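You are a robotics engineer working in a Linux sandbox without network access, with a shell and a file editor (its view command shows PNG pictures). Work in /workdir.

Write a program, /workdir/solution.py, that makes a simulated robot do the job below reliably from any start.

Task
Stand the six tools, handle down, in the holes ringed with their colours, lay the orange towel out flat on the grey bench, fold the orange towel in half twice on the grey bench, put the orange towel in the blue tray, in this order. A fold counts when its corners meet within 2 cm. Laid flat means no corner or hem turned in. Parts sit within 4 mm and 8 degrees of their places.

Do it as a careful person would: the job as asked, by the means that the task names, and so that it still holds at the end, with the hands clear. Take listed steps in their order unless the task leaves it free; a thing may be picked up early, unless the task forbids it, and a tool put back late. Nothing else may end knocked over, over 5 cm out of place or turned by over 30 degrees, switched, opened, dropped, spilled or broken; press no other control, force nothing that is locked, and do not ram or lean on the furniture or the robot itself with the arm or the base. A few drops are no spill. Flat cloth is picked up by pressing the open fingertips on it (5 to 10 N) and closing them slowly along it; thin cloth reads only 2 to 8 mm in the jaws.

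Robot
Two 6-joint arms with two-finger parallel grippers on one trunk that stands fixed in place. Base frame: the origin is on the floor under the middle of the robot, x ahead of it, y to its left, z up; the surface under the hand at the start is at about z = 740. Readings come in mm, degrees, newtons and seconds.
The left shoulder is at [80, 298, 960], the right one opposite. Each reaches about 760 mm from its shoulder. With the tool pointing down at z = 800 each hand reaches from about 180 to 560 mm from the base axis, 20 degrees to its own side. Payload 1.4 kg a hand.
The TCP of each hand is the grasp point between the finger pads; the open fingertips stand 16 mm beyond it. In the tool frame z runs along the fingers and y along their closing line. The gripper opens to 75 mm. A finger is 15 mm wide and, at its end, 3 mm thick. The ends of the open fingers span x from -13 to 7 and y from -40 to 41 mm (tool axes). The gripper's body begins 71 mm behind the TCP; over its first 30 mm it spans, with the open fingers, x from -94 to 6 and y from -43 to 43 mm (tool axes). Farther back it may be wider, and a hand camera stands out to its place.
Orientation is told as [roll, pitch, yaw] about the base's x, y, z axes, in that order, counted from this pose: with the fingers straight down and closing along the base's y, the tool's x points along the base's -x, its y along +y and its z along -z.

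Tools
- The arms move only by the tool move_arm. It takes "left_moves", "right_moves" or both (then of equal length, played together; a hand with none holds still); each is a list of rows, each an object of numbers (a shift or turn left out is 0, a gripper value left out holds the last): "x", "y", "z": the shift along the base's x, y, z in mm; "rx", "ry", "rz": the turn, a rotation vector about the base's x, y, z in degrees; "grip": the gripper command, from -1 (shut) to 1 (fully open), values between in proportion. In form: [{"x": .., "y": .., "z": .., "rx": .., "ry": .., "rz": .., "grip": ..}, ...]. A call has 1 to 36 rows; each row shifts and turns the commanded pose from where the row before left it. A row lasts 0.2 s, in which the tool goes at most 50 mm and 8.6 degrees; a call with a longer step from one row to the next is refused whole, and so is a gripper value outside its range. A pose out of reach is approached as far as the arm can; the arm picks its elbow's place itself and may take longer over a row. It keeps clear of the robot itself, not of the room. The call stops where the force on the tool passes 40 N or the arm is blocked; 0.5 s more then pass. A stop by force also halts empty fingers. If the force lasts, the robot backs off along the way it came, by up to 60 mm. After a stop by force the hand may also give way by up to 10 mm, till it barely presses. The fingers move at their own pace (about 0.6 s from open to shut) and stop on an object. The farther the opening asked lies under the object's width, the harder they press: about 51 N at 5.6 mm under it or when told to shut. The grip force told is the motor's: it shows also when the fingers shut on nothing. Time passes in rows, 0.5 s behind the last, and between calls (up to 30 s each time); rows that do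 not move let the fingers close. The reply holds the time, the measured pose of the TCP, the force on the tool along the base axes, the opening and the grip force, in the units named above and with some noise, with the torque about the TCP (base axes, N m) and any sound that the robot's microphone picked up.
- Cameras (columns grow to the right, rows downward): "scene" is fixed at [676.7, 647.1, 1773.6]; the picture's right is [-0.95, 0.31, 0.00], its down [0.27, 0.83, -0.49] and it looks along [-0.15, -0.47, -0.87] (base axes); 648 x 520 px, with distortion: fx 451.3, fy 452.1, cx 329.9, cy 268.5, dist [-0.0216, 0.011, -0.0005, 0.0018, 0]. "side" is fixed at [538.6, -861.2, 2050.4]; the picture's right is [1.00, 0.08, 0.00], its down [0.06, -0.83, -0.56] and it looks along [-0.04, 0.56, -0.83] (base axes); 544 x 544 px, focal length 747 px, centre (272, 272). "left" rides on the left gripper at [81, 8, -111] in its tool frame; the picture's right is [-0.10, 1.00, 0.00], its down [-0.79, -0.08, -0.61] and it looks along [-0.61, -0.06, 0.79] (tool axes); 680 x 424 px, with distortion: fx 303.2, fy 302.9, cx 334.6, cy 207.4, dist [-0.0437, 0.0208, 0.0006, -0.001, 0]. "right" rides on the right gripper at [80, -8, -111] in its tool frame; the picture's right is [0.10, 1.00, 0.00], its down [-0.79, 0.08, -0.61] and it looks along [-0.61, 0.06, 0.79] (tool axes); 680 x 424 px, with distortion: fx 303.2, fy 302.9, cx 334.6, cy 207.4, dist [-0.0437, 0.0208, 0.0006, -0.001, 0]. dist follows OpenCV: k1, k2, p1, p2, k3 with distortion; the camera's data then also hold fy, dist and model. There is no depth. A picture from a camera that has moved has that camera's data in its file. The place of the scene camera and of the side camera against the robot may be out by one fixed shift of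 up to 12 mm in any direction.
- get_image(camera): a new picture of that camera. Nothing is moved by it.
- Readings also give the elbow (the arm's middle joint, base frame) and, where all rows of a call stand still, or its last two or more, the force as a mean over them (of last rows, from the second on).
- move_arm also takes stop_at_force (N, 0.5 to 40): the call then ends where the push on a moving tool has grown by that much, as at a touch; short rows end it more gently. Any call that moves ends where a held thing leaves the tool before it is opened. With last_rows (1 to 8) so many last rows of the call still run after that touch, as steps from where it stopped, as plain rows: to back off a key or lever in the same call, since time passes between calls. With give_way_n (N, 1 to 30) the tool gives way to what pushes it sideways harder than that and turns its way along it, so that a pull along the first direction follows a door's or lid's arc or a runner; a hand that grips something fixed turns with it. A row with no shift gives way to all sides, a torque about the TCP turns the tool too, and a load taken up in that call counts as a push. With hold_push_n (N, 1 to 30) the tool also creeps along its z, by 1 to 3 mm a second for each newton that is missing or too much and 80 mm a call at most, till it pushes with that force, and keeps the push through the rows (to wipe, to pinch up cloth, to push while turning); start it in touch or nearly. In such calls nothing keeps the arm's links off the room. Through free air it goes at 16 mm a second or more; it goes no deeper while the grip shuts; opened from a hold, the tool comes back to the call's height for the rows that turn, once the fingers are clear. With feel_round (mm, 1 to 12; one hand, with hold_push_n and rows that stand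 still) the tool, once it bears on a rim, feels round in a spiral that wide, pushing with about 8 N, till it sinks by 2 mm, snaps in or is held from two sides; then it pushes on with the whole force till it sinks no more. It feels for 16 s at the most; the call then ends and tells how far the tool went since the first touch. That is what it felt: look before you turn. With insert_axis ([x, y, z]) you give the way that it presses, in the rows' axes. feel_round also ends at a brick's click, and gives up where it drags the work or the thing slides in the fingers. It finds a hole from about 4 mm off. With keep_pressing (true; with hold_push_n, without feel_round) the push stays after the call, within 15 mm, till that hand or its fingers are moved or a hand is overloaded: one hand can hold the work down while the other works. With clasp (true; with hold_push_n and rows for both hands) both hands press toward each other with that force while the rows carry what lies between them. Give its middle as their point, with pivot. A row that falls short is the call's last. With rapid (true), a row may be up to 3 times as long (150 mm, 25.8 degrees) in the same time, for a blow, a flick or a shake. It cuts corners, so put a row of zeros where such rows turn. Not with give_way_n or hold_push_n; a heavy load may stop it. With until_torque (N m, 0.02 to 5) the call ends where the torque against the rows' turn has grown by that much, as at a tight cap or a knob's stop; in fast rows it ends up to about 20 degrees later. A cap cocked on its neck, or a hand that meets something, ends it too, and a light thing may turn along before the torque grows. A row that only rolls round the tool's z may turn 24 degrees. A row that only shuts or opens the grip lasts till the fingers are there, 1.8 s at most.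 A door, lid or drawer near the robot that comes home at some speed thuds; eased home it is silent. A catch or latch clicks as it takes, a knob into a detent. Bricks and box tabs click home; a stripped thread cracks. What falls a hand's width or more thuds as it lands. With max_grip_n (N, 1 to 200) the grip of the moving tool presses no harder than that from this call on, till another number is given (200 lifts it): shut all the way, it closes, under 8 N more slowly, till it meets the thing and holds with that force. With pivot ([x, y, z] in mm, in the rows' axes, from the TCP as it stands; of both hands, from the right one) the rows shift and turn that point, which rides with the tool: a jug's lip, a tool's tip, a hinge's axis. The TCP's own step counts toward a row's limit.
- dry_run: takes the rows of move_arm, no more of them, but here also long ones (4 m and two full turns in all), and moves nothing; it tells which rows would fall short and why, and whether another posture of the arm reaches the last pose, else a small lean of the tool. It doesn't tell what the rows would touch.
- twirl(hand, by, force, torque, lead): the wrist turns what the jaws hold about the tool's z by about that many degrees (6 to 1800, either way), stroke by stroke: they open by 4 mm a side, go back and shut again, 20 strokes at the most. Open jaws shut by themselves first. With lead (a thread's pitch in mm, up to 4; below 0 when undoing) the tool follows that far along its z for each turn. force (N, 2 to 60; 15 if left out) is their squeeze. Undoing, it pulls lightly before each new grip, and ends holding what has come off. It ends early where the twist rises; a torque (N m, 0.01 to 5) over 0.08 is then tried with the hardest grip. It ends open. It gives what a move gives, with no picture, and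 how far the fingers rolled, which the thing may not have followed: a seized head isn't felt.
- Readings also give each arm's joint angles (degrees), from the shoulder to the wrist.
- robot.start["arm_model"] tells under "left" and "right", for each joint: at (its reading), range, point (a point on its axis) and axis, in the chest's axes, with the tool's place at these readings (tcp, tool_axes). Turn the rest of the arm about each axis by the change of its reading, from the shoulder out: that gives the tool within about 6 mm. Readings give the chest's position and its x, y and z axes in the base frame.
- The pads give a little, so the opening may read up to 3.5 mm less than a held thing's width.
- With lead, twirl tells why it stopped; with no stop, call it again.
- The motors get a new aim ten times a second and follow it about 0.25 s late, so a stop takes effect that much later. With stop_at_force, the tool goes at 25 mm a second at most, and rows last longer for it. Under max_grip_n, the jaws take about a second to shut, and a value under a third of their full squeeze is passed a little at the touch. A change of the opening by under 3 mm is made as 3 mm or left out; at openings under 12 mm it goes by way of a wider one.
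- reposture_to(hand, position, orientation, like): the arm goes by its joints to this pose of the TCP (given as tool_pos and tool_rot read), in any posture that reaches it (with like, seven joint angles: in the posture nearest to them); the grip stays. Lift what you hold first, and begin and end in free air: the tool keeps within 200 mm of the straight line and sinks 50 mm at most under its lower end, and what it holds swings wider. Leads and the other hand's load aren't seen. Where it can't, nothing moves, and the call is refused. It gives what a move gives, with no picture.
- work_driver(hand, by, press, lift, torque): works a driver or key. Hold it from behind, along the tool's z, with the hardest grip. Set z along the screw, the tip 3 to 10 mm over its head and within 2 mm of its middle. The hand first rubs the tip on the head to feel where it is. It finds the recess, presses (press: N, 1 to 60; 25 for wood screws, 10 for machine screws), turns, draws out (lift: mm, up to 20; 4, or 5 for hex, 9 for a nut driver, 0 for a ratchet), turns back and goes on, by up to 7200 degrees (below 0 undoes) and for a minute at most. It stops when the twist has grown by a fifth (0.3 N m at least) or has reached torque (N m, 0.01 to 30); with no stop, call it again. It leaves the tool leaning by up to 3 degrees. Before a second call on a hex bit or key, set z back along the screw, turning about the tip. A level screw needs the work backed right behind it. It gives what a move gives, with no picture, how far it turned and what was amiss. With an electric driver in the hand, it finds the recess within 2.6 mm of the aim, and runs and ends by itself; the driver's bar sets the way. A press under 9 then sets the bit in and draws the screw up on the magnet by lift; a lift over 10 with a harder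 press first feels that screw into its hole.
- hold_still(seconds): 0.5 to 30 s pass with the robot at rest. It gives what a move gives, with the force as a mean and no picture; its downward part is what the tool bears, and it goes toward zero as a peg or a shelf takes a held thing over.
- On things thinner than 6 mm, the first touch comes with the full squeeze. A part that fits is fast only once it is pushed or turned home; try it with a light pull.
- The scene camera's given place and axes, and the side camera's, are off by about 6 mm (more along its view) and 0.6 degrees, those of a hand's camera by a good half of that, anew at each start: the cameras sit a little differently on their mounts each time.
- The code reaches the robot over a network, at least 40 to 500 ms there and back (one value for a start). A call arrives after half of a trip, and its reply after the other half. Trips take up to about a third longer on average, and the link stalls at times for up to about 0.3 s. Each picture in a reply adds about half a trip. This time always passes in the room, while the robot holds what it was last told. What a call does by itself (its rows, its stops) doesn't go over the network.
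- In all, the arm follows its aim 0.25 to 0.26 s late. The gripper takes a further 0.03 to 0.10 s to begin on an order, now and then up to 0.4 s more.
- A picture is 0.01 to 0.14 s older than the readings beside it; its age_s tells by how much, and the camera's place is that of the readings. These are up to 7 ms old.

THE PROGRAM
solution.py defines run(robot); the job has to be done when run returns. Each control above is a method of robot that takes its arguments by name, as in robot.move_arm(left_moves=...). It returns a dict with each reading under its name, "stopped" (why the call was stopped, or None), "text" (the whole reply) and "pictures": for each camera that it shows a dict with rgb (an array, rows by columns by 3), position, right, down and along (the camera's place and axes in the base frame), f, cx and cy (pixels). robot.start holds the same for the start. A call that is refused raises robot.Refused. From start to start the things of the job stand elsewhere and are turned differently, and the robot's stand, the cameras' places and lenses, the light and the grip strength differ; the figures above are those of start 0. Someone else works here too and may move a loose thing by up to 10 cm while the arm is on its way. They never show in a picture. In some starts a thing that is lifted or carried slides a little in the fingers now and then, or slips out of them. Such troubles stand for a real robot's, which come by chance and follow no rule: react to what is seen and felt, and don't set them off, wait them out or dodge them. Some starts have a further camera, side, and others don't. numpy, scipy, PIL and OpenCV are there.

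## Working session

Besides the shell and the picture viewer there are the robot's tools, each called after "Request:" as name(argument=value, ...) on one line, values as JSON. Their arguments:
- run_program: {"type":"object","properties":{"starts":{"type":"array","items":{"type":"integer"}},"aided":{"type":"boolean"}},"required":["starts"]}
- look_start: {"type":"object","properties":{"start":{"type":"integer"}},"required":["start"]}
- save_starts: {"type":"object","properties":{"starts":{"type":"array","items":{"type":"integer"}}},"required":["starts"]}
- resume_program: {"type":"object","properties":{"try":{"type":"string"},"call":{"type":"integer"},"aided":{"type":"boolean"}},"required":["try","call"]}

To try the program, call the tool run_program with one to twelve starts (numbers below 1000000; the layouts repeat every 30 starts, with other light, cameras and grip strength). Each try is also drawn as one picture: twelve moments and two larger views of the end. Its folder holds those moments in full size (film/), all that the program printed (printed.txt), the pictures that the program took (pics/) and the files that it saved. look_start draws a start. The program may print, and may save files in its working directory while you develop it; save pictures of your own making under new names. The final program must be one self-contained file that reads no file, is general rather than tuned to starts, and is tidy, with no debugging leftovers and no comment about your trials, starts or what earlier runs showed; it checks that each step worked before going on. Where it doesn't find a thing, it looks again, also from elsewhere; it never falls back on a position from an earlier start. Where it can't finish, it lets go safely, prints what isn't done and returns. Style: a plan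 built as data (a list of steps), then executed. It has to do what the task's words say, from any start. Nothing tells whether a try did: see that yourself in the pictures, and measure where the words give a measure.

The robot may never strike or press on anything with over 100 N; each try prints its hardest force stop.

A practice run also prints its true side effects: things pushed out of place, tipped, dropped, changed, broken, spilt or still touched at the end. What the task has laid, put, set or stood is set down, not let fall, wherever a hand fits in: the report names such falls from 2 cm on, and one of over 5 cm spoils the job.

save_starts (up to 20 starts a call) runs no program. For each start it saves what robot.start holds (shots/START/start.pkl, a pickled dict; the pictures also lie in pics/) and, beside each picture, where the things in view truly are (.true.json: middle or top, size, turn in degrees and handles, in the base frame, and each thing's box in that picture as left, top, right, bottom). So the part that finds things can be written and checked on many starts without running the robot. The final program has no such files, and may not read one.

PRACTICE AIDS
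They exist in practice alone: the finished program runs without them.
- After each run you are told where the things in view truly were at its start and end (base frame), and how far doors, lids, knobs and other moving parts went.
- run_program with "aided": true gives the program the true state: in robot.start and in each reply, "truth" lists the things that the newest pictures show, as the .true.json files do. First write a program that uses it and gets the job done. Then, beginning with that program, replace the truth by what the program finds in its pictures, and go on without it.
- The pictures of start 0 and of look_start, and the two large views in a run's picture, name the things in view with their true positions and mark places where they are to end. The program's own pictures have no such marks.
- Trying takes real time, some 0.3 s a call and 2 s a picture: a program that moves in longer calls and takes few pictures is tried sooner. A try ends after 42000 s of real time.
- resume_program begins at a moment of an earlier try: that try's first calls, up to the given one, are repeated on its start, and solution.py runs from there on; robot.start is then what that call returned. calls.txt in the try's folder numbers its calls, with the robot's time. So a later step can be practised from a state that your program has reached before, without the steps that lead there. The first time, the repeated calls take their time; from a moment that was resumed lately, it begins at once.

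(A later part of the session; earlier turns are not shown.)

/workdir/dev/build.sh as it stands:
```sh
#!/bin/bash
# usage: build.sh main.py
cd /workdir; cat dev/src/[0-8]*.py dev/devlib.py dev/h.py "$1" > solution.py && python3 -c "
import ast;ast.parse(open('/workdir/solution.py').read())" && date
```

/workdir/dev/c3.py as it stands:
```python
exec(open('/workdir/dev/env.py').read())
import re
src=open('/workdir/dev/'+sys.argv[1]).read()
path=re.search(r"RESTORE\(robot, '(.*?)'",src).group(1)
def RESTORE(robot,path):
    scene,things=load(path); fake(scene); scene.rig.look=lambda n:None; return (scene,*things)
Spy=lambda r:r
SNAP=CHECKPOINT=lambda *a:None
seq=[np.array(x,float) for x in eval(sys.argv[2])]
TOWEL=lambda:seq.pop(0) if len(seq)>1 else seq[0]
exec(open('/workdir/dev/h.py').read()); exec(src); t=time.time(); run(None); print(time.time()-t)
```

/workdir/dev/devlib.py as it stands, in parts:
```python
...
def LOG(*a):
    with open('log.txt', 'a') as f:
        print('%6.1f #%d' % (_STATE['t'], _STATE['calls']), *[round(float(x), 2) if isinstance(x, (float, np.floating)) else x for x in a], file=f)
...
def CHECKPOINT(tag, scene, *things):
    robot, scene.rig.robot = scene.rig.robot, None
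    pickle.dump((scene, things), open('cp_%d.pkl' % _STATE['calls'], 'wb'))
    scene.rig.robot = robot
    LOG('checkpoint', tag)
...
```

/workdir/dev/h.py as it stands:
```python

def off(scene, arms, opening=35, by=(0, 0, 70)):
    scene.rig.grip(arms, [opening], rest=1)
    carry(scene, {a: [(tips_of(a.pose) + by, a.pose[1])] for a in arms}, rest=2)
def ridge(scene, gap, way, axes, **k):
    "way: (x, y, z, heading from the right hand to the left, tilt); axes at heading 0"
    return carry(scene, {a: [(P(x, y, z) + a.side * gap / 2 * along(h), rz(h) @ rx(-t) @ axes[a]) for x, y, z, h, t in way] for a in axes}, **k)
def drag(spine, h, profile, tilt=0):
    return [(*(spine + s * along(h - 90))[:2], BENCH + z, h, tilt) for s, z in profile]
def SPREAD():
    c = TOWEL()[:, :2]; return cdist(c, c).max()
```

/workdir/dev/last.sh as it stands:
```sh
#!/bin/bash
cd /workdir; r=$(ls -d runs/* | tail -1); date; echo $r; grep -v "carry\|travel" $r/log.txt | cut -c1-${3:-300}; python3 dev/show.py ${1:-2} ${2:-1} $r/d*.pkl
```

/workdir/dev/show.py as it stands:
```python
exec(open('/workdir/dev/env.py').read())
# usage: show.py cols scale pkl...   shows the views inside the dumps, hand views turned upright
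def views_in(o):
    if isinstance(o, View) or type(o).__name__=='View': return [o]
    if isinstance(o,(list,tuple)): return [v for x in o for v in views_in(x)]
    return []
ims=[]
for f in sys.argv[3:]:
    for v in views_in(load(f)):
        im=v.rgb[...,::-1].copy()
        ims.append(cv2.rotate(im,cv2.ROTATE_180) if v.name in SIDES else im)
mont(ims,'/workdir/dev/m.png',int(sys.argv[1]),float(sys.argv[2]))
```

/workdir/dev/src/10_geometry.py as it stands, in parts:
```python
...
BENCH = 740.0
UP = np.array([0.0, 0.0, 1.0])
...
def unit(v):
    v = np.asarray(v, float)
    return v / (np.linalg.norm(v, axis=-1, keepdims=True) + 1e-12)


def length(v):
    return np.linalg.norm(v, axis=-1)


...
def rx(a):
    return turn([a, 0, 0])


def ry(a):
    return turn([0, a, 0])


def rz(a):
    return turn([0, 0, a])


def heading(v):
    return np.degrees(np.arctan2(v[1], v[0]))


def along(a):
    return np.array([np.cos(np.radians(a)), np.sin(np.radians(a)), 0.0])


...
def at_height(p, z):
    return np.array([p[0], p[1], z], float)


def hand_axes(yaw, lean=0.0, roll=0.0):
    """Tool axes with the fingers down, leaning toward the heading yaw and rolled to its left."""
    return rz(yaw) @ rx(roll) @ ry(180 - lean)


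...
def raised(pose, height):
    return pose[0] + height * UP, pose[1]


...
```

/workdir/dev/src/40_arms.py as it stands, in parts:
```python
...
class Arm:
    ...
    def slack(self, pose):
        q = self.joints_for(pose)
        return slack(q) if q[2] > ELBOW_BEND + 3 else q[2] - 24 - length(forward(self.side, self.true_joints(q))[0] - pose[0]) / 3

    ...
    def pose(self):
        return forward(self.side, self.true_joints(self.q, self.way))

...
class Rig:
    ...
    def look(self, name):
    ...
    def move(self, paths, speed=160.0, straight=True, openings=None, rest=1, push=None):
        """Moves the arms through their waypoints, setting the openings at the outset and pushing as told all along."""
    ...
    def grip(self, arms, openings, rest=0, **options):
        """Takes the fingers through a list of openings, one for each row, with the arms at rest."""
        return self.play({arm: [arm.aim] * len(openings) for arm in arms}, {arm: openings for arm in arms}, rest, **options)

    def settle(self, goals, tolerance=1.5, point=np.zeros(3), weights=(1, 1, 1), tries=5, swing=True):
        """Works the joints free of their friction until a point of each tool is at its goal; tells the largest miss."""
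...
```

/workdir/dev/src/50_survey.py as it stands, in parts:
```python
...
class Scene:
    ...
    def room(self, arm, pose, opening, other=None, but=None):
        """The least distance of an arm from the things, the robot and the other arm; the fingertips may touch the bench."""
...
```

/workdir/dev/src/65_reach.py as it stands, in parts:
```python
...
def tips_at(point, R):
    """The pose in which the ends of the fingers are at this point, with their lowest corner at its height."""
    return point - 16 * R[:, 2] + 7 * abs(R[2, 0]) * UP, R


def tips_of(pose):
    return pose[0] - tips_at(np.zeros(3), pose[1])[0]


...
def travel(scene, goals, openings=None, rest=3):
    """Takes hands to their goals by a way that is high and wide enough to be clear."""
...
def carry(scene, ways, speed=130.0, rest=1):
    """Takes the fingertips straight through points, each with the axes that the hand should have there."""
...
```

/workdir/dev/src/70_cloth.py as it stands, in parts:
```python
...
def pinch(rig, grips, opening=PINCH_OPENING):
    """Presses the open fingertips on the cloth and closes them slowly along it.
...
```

View /workdir/dev/m.png

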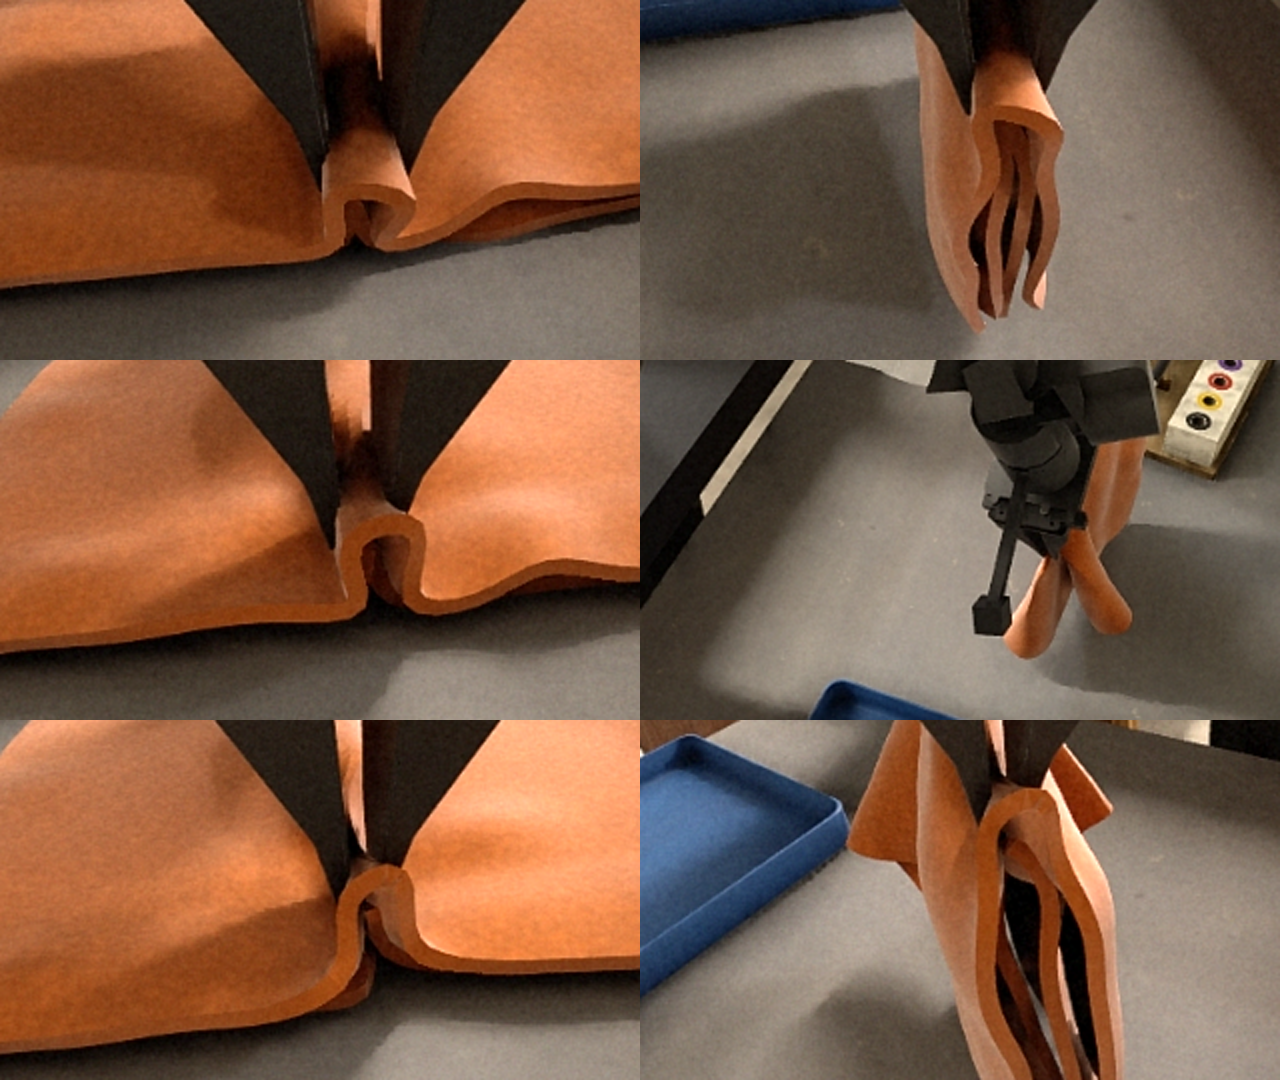

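```bash
cd /workdir; cat >> dev/h.py <<'E'
def REACH(u, ref):
    c = TOWEL(); v = np.cross(UP, u)
    return 'u', (c - ref) @ u, 'v', (c - c.mean(0)) @ v, 'z', c[:, 2], 'pairs', np.array([length(c[i] - c[j]) for i, j in ((0, 3), (1, 2), (0, 1), (3, 2), (0, 2), (1, 3))])
def fold2(scene, offset, opening, force, way, tilt, lean=8, inset=12, spine=None, gap=160):
    global PINCH_FORCE
    rig = scene.rig; L, R = rig.left, rig.right
    rig.look('scene'); c = TOWEL()
    PINCH_FORCE = force
    u = unit((c[1] + c[2] - c[0] - c[3]) * [1, 1, 0]); y = heading(u) + 90
    mid = at_height((c[0] + c[1]) / 2, BENCH)
    m = mid - (inset + gap / 2) * along(y) + offset * u
    axes = {L: hand_axes(180, lean), R: hand_axes(0, 22)}
    grips = {k: (tips_at(m + k.side * gap / 2 * along(y), rz(y) @ axes[k]), np.zeros(3)) for k in axes}
    LOG(*REACH(u, mid))
    travel(scene, {a: raised(p, 50) for a, (p, _) in grips.items()}, openings={L: opening, R: opening})
    pinch(rig, grips, opening)
    SNAP(rig, 'shut', ['left'])
    LOG(*REACH(u, mid), [((tips_of(a.pose) - mid) @ u, a.width) for a in axes])
    gap = length(tips_of(L.pose) - tips_of(R.pose)) + 3
    ridge(scene, gap, [(m[0], m[1], 910, y, 0)], axes, speed=130, rest=3)
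    SNAP(rig, 'hang', ['left'])
    CHECKPOINT('hang', scene)
    spine = m + (60 if way > 0 else -40) * u
    prof = lambda p: drag(spine, y, [(-way * s, z) for s, z in p], -way * tilt)
    ridge(scene, gap, prof([(200, 165)]), axes, speed=150, rest=2)
    ridge(scene, gap, prof([(125, 105), (65, 72), (22, 32), (0, 14)]), axes, speed=130, rest=2)
    SNAP(rig, 'down', ['left'])
    rig.grip([L, R], [20, 35, 45], rest=2)
    carry(scene, {a: [(tips_of(a.pose) + [0, 0, 60], a.pose[1])] for a in axes}, rest=3)
    SNAP(rig, 'off', ['left'])
    LOG(*REACH(-way * u, spine))
    CHECKPOINT('off', scene)
E
cat > dev/t4.py <<'E'
def run(robot):
    robot = Spy(robot)
    scene, = RESTORE(robot, '/workdir/runs/033_start6/cp_115.pkl')
    fold2(scene, -6, 74, 10, 1, 15)
E
cd dev; python3 c3.py t4.py "[[[247, 73, 743], [542, 39, 743], [545, 44, 748], [252, 77, 751]]]" 2>&1 | cut -c1-250; cd ..; dev/build.sh dev/t4.py
```

```text
u [-148.5  148.5  150.9 -144. ] v [-2.3 -2.7  2.7  2.3] z [743. 743. 748. 751.] pairs [ 10.2   7.7 297.  294.9 299.4 292.6]
   travel 70 50 0.0 -0.4
  shut [-15.6  10.1 -23. ] [ 0.1 -0.3 -1.2] 4 [-22.3 -14.7 -17.9] [-0.1 -0.3 -1. ] 4
u [-148.5  148.5  150.9 -144. ] v [-2.3 -2.7  2.7  2.3] z [743. 743. 748. 751.] pairs [ 10.2   7.7 297.  294.9 299.4 292.6] [(np.float64(-23.621194263573823), 4), (np.float64(-27.558710544044015), 4)]
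   carry {'l': '-96/7/35/20 -96/8/18/32', 'r': '82/20/52/20 83/22/34/32'}
   carry {'l': '-96/10/17/24 -95/16/16/15', 'r': '81/23/31/24 80/26/30/15'}
   carry {'l': '-95/16/20/29 -95/16/16/38 -95/16/12/38 -95/16/6/38', 'r': '80/26/37/29 80/26/37/38 80/26/37/38 80/26/36/30'}
   carry {'l': '-96/13/16/42', 'r': '80/26/26/42'}
u [202.5 -94.5 -96.9 198. ] v [ 2.3  2.7 -2.7 -2.3] z [743. 743. 748. 751.] pairs [ 10.2   7.7 297.  294.9 299.4 292.6]
1.1101031303405762
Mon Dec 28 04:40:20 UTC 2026
```

Request:
resume_program(try="runs/033_start6", call=115, aided=true)

```text
start 6: the program ran to its end; ended at 237 s after 15 calls; force stops 0; side effects: none; picture: runs/039_start6/film.png
truly, at the start (base frame, mm): tool stand middle [601.0, 297.0, 772.0], turned -96.0 degrees; red mop brush middle [318.0, 330.0, 770.0], turned -6.0 degrees; blue ball stylus middle [361.0, 327.0, 770.0], turned -6.0 degrees; yellow sponge stick middle [403.0, 322.0, 770.0], turned -6.0 degrees; green rubber shaper middle [447.0, 320.0, 770.0], turned -6.0 degrees; purple liner brush middle [489.0, 312.0, 770.0], turned -6.0 degrees; black hole punch middle [532.0, 307.0, 770.0], turned -6.0 degrees; orange towel middle [459.0, 23.0, 762.0], its own corners [[385.0, 69.0, 743.0], [453.0, -39.0, 745.0], [578.0, -75.0, 747.0], [444.0, 84.0, 764.0]], 30% lying open; grey bench top [480.0, 15.0, 740.0], turned -90.0 degrees; blue tray top [511.0, -317.0, 744.0], turned -91.0 degrees; tool board middle [466.0, 312.0, 754.0], turned -96.0 degrees
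truly, at the end (base frame, mm): tool stand middle [601.0, 297.0, 772.0], turned -96.0 degrees; red mop brush middle [318.0, 330.0, 770.0], turned -6.0 degrees; blue ball stylus middle [361.0, 327.0, 770.0], turned -6.0 degrees; yellow sponge stick middle [403.0, 322.0, 770.0], turned -6.0 degrees; green rubber shaper middle [447.0, 320.0, 770.0], turned -6.0 degrees; purple liner brush middle [489.0, 312.0, 770.0], turned -6.0 degrees; black hole punch middle [532.0, 307.0, 770.0], turned -6.0 degrees; orange towel middle [383.0, -32.0, 752.0], its own corners [[297.0, 58.0, 749.0], [309.0, 64.0, 748.0], [339.0, 72.0, 743.0], [317.0, 65.0, 764.0]], 28% lying open; grey bench top [480.0, 15.0, 740.0], turned -90.0 degrees; blue tray top [511.0, -317.0, 744.0], turned -91.0 degrees; blue tray middle [511.0, -317.0, 755.0], turned -91.0 degrees; tool board middle [466.0, 312.0, 754.0], turned -96.0 degrees
```

```bash
cd /workdir; dev/last.sh 2 0.8
```

```text
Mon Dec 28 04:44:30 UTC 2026
runs/039_start6
 205.5 #116 u [-148.5  148.5  150.9 -144. ] v [-2.3 -2.7  2.7  2.3] z [743. 743. 748. 751.] pairs [ 10.2   7.7 297.  294.9 299.4 292.6]
 218.4 #121   shut [ 0.7 -1.6  3.2] [-0.9  0.7 16.2] 10.9 [2.5 0.  0.3] [-2.3 -0.2 13.2] 8.0
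 218.4 #122 SNAP 1 shut [[271, 74, 743], [516, 52, 743], [519, 56, 748], [283, 77, 752]] 0.43 776.0 {}
 218.4 #122 u [-124.7  121.2  123.7 -113.2] v [-5.1  0.8  5.1 -0.8] z [743. 743. 748. 752.] pairs [ 15.3   7.1 246.  237.  248.7 234.5] [(np.float64(-4.345072409971355), 10.9), (np.float64(-3.52199228446333), 8.0)]
 221.7 #124 SNAP 2 hang [[385, 54, 774], [401, 48, 775], [417, 54, 784], [367, 60, 798]] 0.1 944.0 {}
 221.7 #124 checkpoint hang
 228.7 #127 SNAP 3 down [[309, 63, 749], [321, 68, 748], [353, 74, 743], [329, 69, 764]] 0.25 789.0 {}
 237.2 #130 SNAP 4 off [[297, 58, 749], [309, 64, 748], [339, 72, 743], [317, 65, 764]] 0.28 774.0 {}
 237.2 #130 u [151.1 139.9 111.  132. ] v [ 8.8  1.5 -9.9 -0.4] z [749. 748. 743. 764.] pairs [26.  31.4 13.5 31.2 44.7 17.9]
 237.2 #130 checkpoint off
```

View /workdir/dev/m.png

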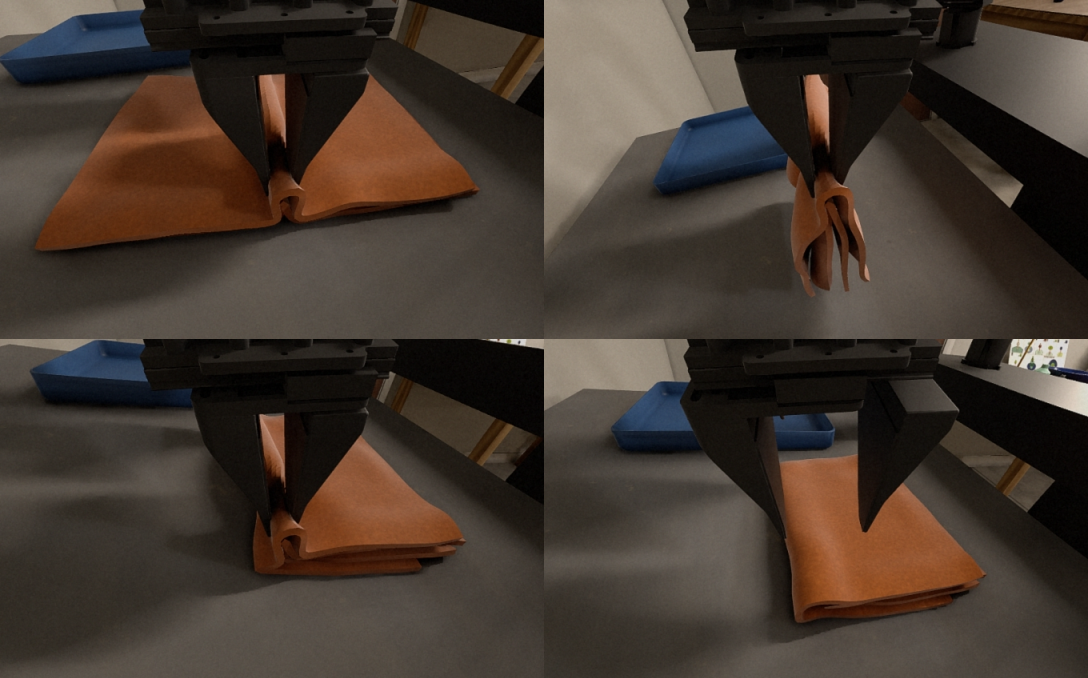

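```bash
cd /workdir; cat > dev/t4.py <<'E'
def run(robot):
    robot = Spy(robot)
    scene, = RESTORE(robot, '/workdir/runs/039_start6/cp_124.pkl'); rig = scene.rig; L, R = rig.left, rig.right
    y = heading(tips_of(L.pose) - tips_of(R.pose)); gap = length(tips_of(L.pose) - tips_of(R.pose)) + 3
    m = (tips_of(L.pose) + tips_of(R.pose)) / 2; u = along(y - 90)
    axes = {L: hand_axes(180, 8), R: hand_axes(0, 22)}
    def note(tag, names=()):
        if names: SNAP(rig, tag, names)
        else: rig.look('scene')
        LOG(tag, *REACH(-u, (tips_of(L.pose) + tips_of(R.pose)) / 2), [a.width for a in axes])
    for n in (12, 4):
        rig.grip([L, R], [0], rest=6, max_grip_n=n)
        note('grip %d' % n, ['left'])
    spine = m + 60 * u
    for tilt in (15, 0):
        prof = lambda p: drag(spine, y, [(-s, z) for s, z in p], -tilt)
        ridge(scene, gap, prof([(200, 160)]), axes, speed=150, rest=3)
        note('hang %d' % tilt)
        ridge(scene, gap, prof([(125, 115), (65, 80), (22, 36), (0, 18)]), axes, speed=130, rest=2)
        note('down %d' % tilt, ['left'])
        if tilt: ridge(scene, gap, prof([(100, 165)]), axes, speed=150, rest=0)
E
dev/build.sh dev/t4.py
```

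```text
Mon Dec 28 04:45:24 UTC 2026
```

Request:
resume_program(try="runs/039_start6", call=124, aided=true)

```text
start 6: the program ran to its end; ended at 241 s after 13 calls; force stops 0; side effects: class towel is still touched; picture: runs/040_start6/film.png
truly, at the start (base frame, mm): tool stand middle [601.0, 297.0, 772.0], turned -96.0 degrees; red mop brush middle [318.0, 330.0, 770.0], turned -6.0 degrees; blue ball stylus middle [361.0, 327.0, 770.0], turned -6.0 degrees; yellow sponge stick middle [403.0, 322.0, 770.0], turned -6.0 degrees; green rubber shaper middle [447.0, 320.0, 770.0], turned -6.0 degrees; purple liner brush middle [489.0, 312.0, 770.0], turned -6.0 degrees; black hole punch middle [532.0, 307.0, 770.0], turned -6.0 degrees; orange towel middle [459.0, 23.0, 762.0], its own corners [[385.0, 69.0, 743.0], [453.0, -39.0, 745.0], [578.0, -75.0, 747.0], [444.0, 84.0, 764.0]], 30% lying open; grey bench top [480.0, 15.0, 740.0], turned -90.0 degrees; blue tray top [511.0, -317.0, 744.0], turned -91.0 degrees; tool board middle [466.0, 312.0, 754.0], turned -96.0 degrees
truly, at the end (base frame, mm): tool stand middle [601.0, 297.0, 772.0], turned -96.0 degrees; red mop brush middle [318.0, 330.0, 770.0], turned -6.0 degrees; blue ball stylus middle [361.0, 327.0, 770.0], turned -6.0 degrees; yellow sponge stick middle [403.0, 322.0, 770.0], turned -6.0 degrees; green rubber shaper middle [447.0, 320.0, 770.0], turned -6.0 degrees; purple liner brush middle [489.0, 312.0, 770.0], turned -6.0 degrees; black hole punch middle [532.0, 307.0, 770.0], turned -6.0 degrees; orange towel middle [385.0, -30.0, 754.0], its own corners [[314.0, 67.0, 750.0], [321.0, 74.0, 752.0], [356.0, 71.0, 743.0], [347.0, 77.0, 758.0]],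 24% lying open; grey bench top [480.0, 15.0, 740.0], turned -90.0 degrees; blue tray top [511.0, -317.0, 744.0], turned -91.0 degrees; blue tray middle [511.0, -317.0, 755.0], turned -91.0 degrees; tool board middle [466.0, 312.0, 754.0], turned -96.0 degrees
```

```bash
cd /workdir; dev/last.sh 2 0.8 | grep -v SNAP
```

```text
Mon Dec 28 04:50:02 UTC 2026
runs/040_start6
 223.7 #126 grip 12 u [10.8  4.8 -9.1 22.4] v [ 2.   1.2 -0.6 -2.6] z [773. 775. 781. 797.] pairs [27.1 15.2  6.3 35.4 21.5 28.4] [15.5, 7.8]
 225.8 #128 grip 4 u [10.   4.  -7.  21.7] v [ 1.6  0.9  0.5 -2.9] z [773. 774. 780. 797.] pairs [27.1 12.6  6.1 33.5 18.4 29.2] [17.0, 7.8]
 228.5 #130 hang 15 u [  8.6   6.2 -11.2  26.3] v [ 5.2 -0.2 -5.4  0.4] z [761. 764. 771. 791.] pairs [35.2 19.5  6.6 43.  24.6 33.7] [16.8, 7.8]
 232.4 #132 down 15 u [136.6 131.4  95.6 114.5] v [ 6.5 -0.3 -3.8 -2.4] z [750. 750. 743. 761.] pairs [26.2 36.7  8.5 26.2 42.9 20.2] [16.8, 7.8]
 237.2 #135 hang 0 u [29.4 26.1  5.  37.5] v [ 4.9 -0.6 -1.2 -3.1] z [760. 761. 767. 794.] pairs [35.9 21.9  6.5 42.3 26.1 35. ] [16.8, 7.6]
 241.0 #137 down 0 u [134.2 128.1  93.  102.7] v [ 7.8 -0.  -1.5 -6.3] z [750. 752. 743. 758.] pairs [35.4 36.3 10.1 18.5 42.8 26.9] [17.0, 7.6]
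```

View /workdir/dev/m.png

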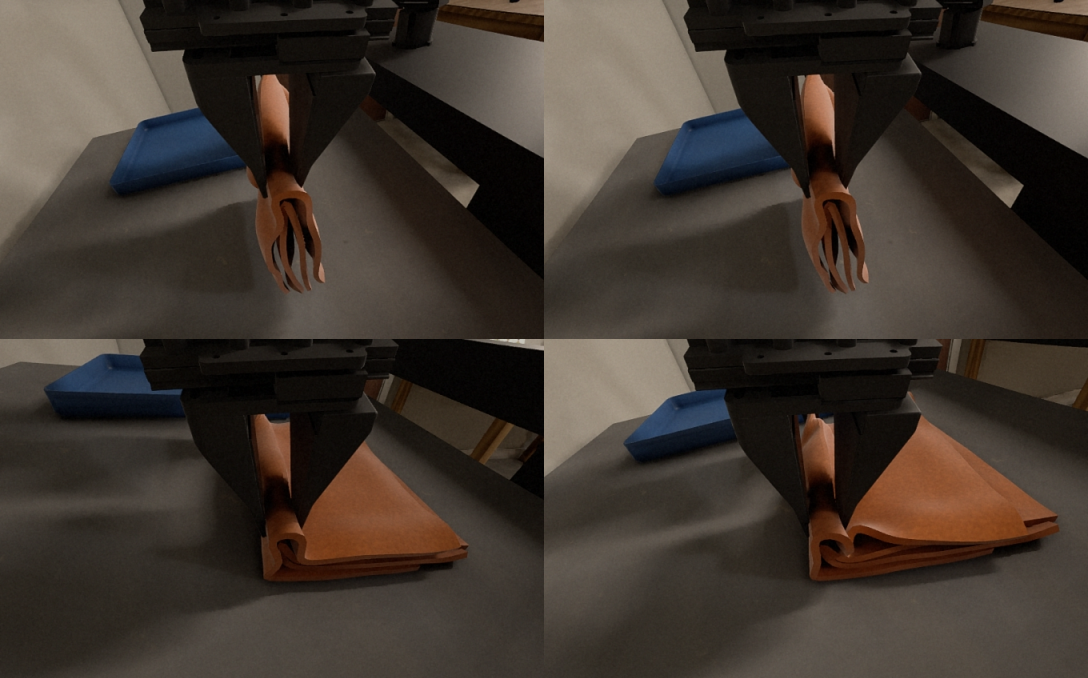

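```bash
cd /workdir; cat >> dev/h.py <<'E'
def slant(scene, gap, spine, h, way, profile, axes, tilt, share=0.6, **k):
    "profile: (s, height of the right hand, height of the left hand, lag of the left hand)"
    out = {a: [] for a in axes}
    for s, zr, zl, lag in profile:
        w = np.sqrt(gap ** 2 - (zl - zr) ** 2 - lag ** 2)
        b = np.degrees(np.arctan2(zl - zr, w)); q = -way * np.degrees(np.arctan2(lag, w))
        for a in axes:
            p = at_height(spine, BENCH + (zl if a.side > 0 else zr)) - way * (s + (lag if a.side > 0 else 0)) * along(h - 90) + (w if a.side > 0 else 0) * along(h) - gap / 2 * along(h)
            out[a].append((p, rz(h - q) @ ry(-b * share) @ rx(way * tilt) @ axes[a]))
    return carry(scene, out, **k)
E
cat > dev/t4.py <<'E'
def run(robot):
    robot = Spy(robot)
    scene, = RESTORE(robot, '/workdir/runs/039_start6/cp_124.pkl'); rig = scene.rig; L, R = rig.left, rig.right
    y = heading(tips_of(L.pose) - tips_of(R.pose)); gap = length(tips_of(L.pose) - tips_of(R.pose)) + 3
    m = (tips_of(L.pose) + tips_of(R.pose)) / 2; u = along(y - 90)
    axes = {L: hand_axes(180, 12), R: hand_axes(0, 18)}
    def note(tag, names=()):
        if names: SNAP(rig, tag, names)
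        else: rig.look('scene')
        LOG(tag, *REACH(-u, (tips_of(L.pose) + tips_of(R.pose)) / 2), [a.width for a in axes])
    rig.grip([L, R], [0], rest=3, max_grip_n=12)
    spine = m + 60 * u
    for d in (45, 90):
        go = lambda p, **k: slant(scene, gap, spine, y, 1, p, axes, 20, **k)
        go([(210, 165, 165 + d, 0)], speed=150, rest=3)
        note('hang %d' % d, ['left'])
        go([(135, 110, 110 + d, 0), (90, 125 - d, 125, 0)], speed=130, rest=1)
        note('mid %d' % d, ['left'])
        go([(55, 40, 85, 0), (20, 22, 40, 0), (0, 16, 16, 0)], speed=130, rest=2)
        note('down %d' % d, ['left'])
        if d == 45: go([(100, 165, 165, 0)], speed=150, rest=0)
E
cd dev; python3 c3.py t4.py "[[[247, 73, 743], [542, 39, 743], [545, 44, 748], [252, 77, 751]]]" 2>&1 | grep carry | cut -c1-250; cd ..; dev/build.sh dev/t4.py
```

```text
   carry {'l': '-95/12/22/18 -95/16/16/27', 'r': '82/27/31/19 81/34/32/28'}
   carry {'l': '-94/15/11/15 -94/14/11/14', 'r': '81/34/36/15 81/34/36/15'}
   carry {'l': '-94/14/11/13 -95/17/16/13 -96/20/16/13', 'r': '81/34/37/14 80/29/31/13 79/26/25/12'}
   carry {'l': '-95/21/9/9 -96/21/10/14', 'r': '79/26/22/9 79/26/15/13'}
   carry {'l': '-95/13/6/12 -93/10/7/42', 'r': '81/34/27/13 83/43/38/47'}
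   carry {'l': '-92/7/15/36 -92/6/13/23', 'r': '83/43/41/41 83/43/44/27'}
   carry {'l': '-94/14/11/13 -95/17/16/13 -96/20/16/13', 'r': '81/34/37/14 80/29/31/13 79/26/25/12'}
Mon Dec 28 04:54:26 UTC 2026
```

Request:
resume_program(try="runs/039_start6", call=124, aided=true)

```text
start 6: the program ran to its end; ended at 242 s after 14 calls; force stops 0; side effects: class towel is still touched; picture: runs/041_start6/film.png
truly, at the start (base frame, mm): tool stand middle [601.0, 297.0, 772.0], turned -96.0 degrees; red mop brush middle [318.0, 330.0, 770.0], turned -6.0 degrees; blue ball stylus middle [361.0, 327.0, 770.0], turned -6.0 degrees; yellow sponge stick middle [403.0, 322.0, 770.0], turned -6.0 degrees; green rubber shaper middle [447.0, 320.0, 770.0], turned -6.0 degrees; purple liner brush middle [489.0, 312.0, 770.0], turned -6.0 degrees; black hole punch middle [532.0, 307.0, 770.0], turned -6.0 degrees; orange towel middle [459.0, 23.0, 762.0], its own corners [[385.0, 69.0, 743.0], [453.0, -39.0, 745.0], [578.0, -75.0, 747.0], [444.0, 84.0, 764.0]], 30% lying open; grey bench top [480.0, 15.0, 740.0], turned -90.0 degrees; blue tray top [511.0, -317.0, 744.0], turned -91.0 degrees; tool board middle [466.0, 312.0, 754.0], turned -96.0 degrees
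truly, at the end (base frame, mm): tool stand middle [601.0, 297.0, 772.0], turned -96.0 degrees; red mop brush middle [318.0, 330.0, 770.0], turned -6.0 degrees; blue ball stylus middle [361.0, 327.0, 770.0], turned -6.0 degrees; yellow sponge stick middle [403.0, 322.0, 770.0], turned -6.0 degrees; green rubber shaper middle [447.0, 320.0, 770.0], turned -6.0 degrees; purple liner brush middle [489.0, 312.0, 770.0], turned -6.0 degrees; black hole punch middle [532.0, 307.0, 770.0], turned -6.0 degrees; orange towel middle [396.0, -29.0, 756.0], its own corners [[318.0, 62.0, 750.0], [325.0, 67.0, 751.0], [358.0, 67.0, 743.0], [341.0, 67.0, 762.0]], 25% lying open; grey bench top [480.0, 15.0, 740.0], turned -90.0 degrees; blue tray top [511.0, -317.0, 744.0], turned -91.0 degrees; blue tray middle [511.0, -317.0, 755.0], turned -91.0 degrees; tool board middle [466.0, 312.0, 754.0], turned -96.0 degrees
```

```bash
cd /workdir; dev/last.sh 3 0.65 | grep -v SNAP
```

```text
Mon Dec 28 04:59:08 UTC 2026
runs/041_start6
 225.7 #127 hang 45 u [ -5.4 -30.  -40.8  21.4] v [-5.8  5.2  2.9 -2.3] z [819. 819. 824. 847.] pairs [38.9 12.1 26.9 66.5 36.7 59. ] [15.5, 7.8]
 228.3 #129 mid 45 u [ 43.5  26.8 -15.   27.6] v [ 1.1 -2.   1.8 -0.9] z [743. 752. 744. 766.] pairs [28.  42.7 19.3 48.1 58.6 14.1] [15.5, 7.8]
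 231.2 #131 down 45 u [134.9 124.9  94.  113. ] v [ 11.9   2.6 -15.5   1. ] z [747. 750. 744. 761.] pairs [28.1 36.3 13.9 30.4 49.3 16.3] [15.5, 7.8]
 236.3 #134 hang 90 u [-12.5 -18.3 -25.6   5.9] v [ 0.8 -1.   9.2 -9. ] z [862. 863. 867. 903.] pairs [46.  13.2  6.2 51.2 16.4 47.4] [15.5, 7.8]
 239.2 #136 mid 90 u [ 31.3  21.3 -18.2  15.7] v [-5.2 -5.4 11.7 -1.1] z [745. 751. 744. 772.] pairs [31.5 43.6 11.7 45.8 52.3 22.2] [15.5, 7.8]
 242.3 #138 down 90 u [136.7 130.4  97.6 114.5] v [ 5.9  0.1 -4.1 -1.9] z [750. 751. 743. 762.] pairs [26.4 34.   8.7 25.5 40.9 19.4] [15.5, 7.6]
```

View /workdir/dev/m.png

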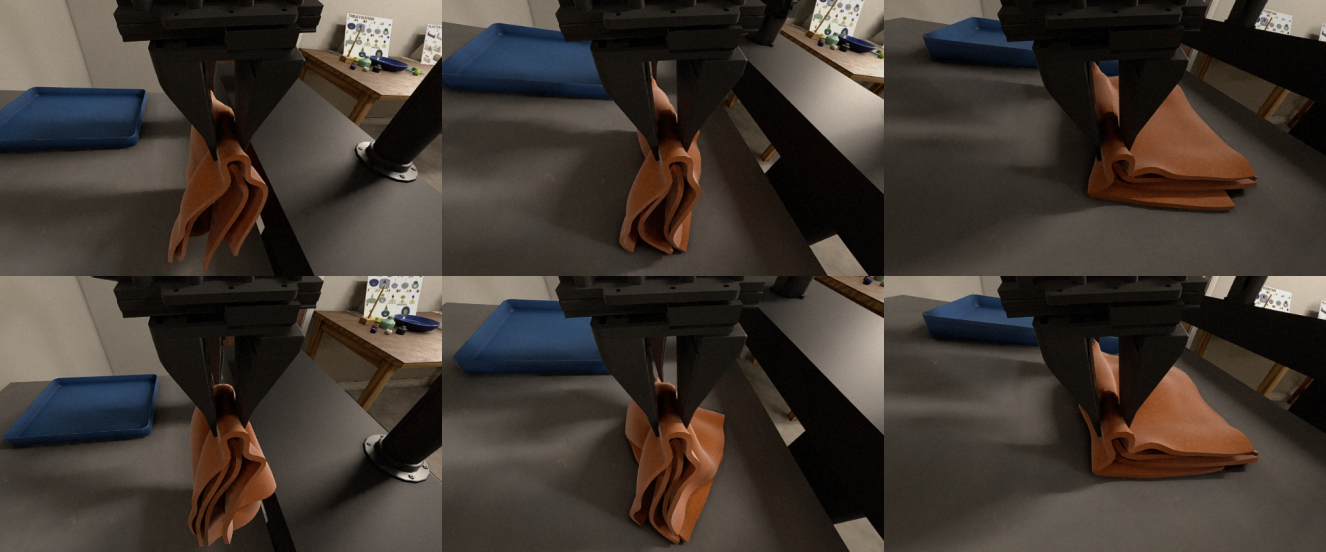

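```bash
cd /workdir; cat >> dev/h.py <<'E'
def press(rig, arm, pose, force):
    rig.move({arm: [pose]}, speed=50, rest=0)
    rig.move({arm: [pose]}, speed=50, rest=2, push=-force * UP)
E
cat > dev/t4.py <<'E'
def run(robot):
    robot = Spy(robot)
    scene, = RESTORE(robot, '/workdir/runs/039_start6/cp_130.pkl'); rig = scene.rig; L, R = rig.left, rig.right
    y = heading(tips_of(L.pose) - tips_of(R.pose)); u = along(y - 90); v = along(y)
    rig.look('scene'); c = TOWEL(); ref = at_height(c[2], BENCH)
    def note(tag, names=()):
        if names: SNAP(rig, tag, names)
        else: rig.look('scene')
        LOG(tag, *REACH(-u, ref), [(tips_of(a.pose) - ref) @ np.array([-u, -v, UP]).T for a in (L, R)])
    RL, RR = hand_axes(y - 180, 15), hand_axes(y, 25)
    pin = tips_at(ref + 100 * u - 35 * v + 17 * UP, RR)
    start = tips_at(ref - 62 * u - 18 * v + 2 * UP, RL)
    LOG(scene.room(L, tips_at(ref - 18 * v, RL), 0, pin), L.slack(start), R.slack(pin))
    travel(scene, {L: raised(start, 40), R: raised(pin, 40)}, openings={L: 0, R: 0})
    rig.settle({L: raised(start, 40), R: raised(pin, 40)}, 2)
    press(rig, R, pin, 5)
    rig.move({L: [start]}, speed=50, rest=2)
    note('start', ['left'])
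    for s in (25, 0):
        rig.move({L: [tips_at(ref - (s + 3) * u - 18 * v + 1 * UP, RL)]}, speed=35, rest=2)
        note('push', ['left'])
    rig.move({L: [tips_at(ref - 30 * u - 18 * v + 3 * UP, RL), raised(start, 50)]}, speed=50, rest=2)
    note('back', ['left'])
    rig.move({R: [raised(pin, 50)]}, speed=80, rest=4)
    note('off', ['left', 'right'])
    CHECKPOINT('jogged', scene)
E
dev/build.sh dev/t4.py
```

```text
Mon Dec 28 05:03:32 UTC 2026
```

Request:
resume_program(try="runs/039_start6", call=130, aided=true)

```text
start 6: the program ran to its end; ended at 258 s after 17 calls; force stops 0; side effects: none; picture: runs/042_start6/film.png
truly, at the start (base frame, mm): tool stand middle [601.0, 297.0, 772.0], turned -96.0 degrees; red mop brush middle [318.0, 330.0, 770.0], turned -6.0 degrees; blue ball stylus middle [361.0, 327.0, 770.0], turned -6.0 degrees; yellow sponge stick middle [403.0, 322.0, 770.0], turned -6.0 degrees; green rubber shaper middle [447.0, 320.0, 770.0], turned -6.0 degrees; purple liner brush middle [489.0, 312.0, 770.0], turned -6.0 degrees; black hole punch middle [532.0, 307.0, 770.0], turned -6.0 degrees; orange towel middle [459.0, 23.0, 762.0], its own corners [[385.0, 69.0, 743.0], [453.0, -39.0, 745.0], [578.0, -75.0, 747.0], [444.0, 84.0, 764.0]], 30% lying open; grey bench top [480.0, 15.0, 740.0], turned -90.0 degrees; blue tray top [511.0, -317.0, 744.0], turned -91.0 degrees; tool board middle [466.0, 312.0, 754.0], turned -96.0 degrees
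truly, at the end (base frame, mm): tool stand middle [601.0, 297.0, 772.0], turned -96.0 degrees; red mop brush middle [318.0, 330.0, 770.0], turned -6.0 degrees; blue ball stylus middle [361.0, 327.0, 770.0], turned -6.0 degrees; yellow sponge stick middle [403.0, 322.0, 770.0], turned -6.0 degrees; green rubber shaper middle [447.0, 320.0, 770.0], turned -6.0 degrees; purple liner brush middle [489.0, 312.0, 770.0], turned -6.0 degrees; black hole punch middle [532.0, 307.0, 770.0], turned -6.0 degrees; orange towel middle [383.0, -32.0, 751.0], its own corners [[297.0, 58.0, 749.0], [308.0, 64.0, 748.0], [339.0, 72.0, 743.0], [317.0, 66.0, 764.0]], 28% lying open; grey bench top [480.0, 15.0, 740.0], turned -90.0 degrees; blue tray top [511.0, -317.0, 744.0], turned -91.0 degrees; tool board middle [466.0, 312.0, 754.0], turned -96.0 degrees; blue tray middle [511.0, -317.0, 755.0], turned -91.0 degrees
```

```bash
cd /workdir; dev/last.sh 2 0.8 | grep -v SNAP
```

```text
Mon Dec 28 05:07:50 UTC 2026
runs/042_start6
 237.3 #131 -42.51 44.76 56.34
 249.7 #138 start u [40.3 29.  -1.  21.3] v [ 8.9  1.7 -9.5 -1.1] z [749. 748. 743. 763.] pairs [25.7 32.4 13.5 31.1 45.6 17.1] [array([63.5, 17.4,  0.1]), array([-97.2,  39.1,   7.9])]
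 251.9 #140 push u [40.3 29.  -1.  21.3] v [ 8.9  1.7 -9.5 -1.1] z [749. 748. 743. 763.] pairs [25.7 32.4 13.5 31.1 45.6 17.1] [array([58.4, 17.1,  0.2]), array([-97.3,  39.3,   7.9])]
 252.9 #141   REPLY {'left hand out of reach, approached as far as the arm can': 'row 2 (row 2: the arm would meet the other arm; short by 4.0 mm and 0.0 degrees)'}
 252.9 #142 push u [40.3 29.  -1.  21.3] v [ 8.9  1.7 -9.5 -1.1] z [749. 748. 743. 763.] pairs [25.7 32.4 13.5 31.1 45.6 17.1] [array([58.5, 17. ,  0.3]), array([-97.3,  39.3,   7.9])]
 255.8 #144 back u [40.3 29.  -1.  20.3] v [ 8.9  1.7 -9.4 -1.2] z [749. 748. 743. 763.] pairs [26.5 32.4 13.5 30.3 45.6 17.6] [array([110.8,  17.7,  48.8]), array([-97.3,  39.3,   7.8])]
 258.2 #147 off u [40.3 30.   0.  21.3] v [ 8.8  1.7 -9.4 -1.2] z [749. 748. 743. 764.] pairs [26.2 32.4 12.6 31.  44.7 18.5] [array([111. ,  17.4,  48.7]), array([-100.3,   33.9,   65.8])]
 258.2 #147 checkpoint jogged
```

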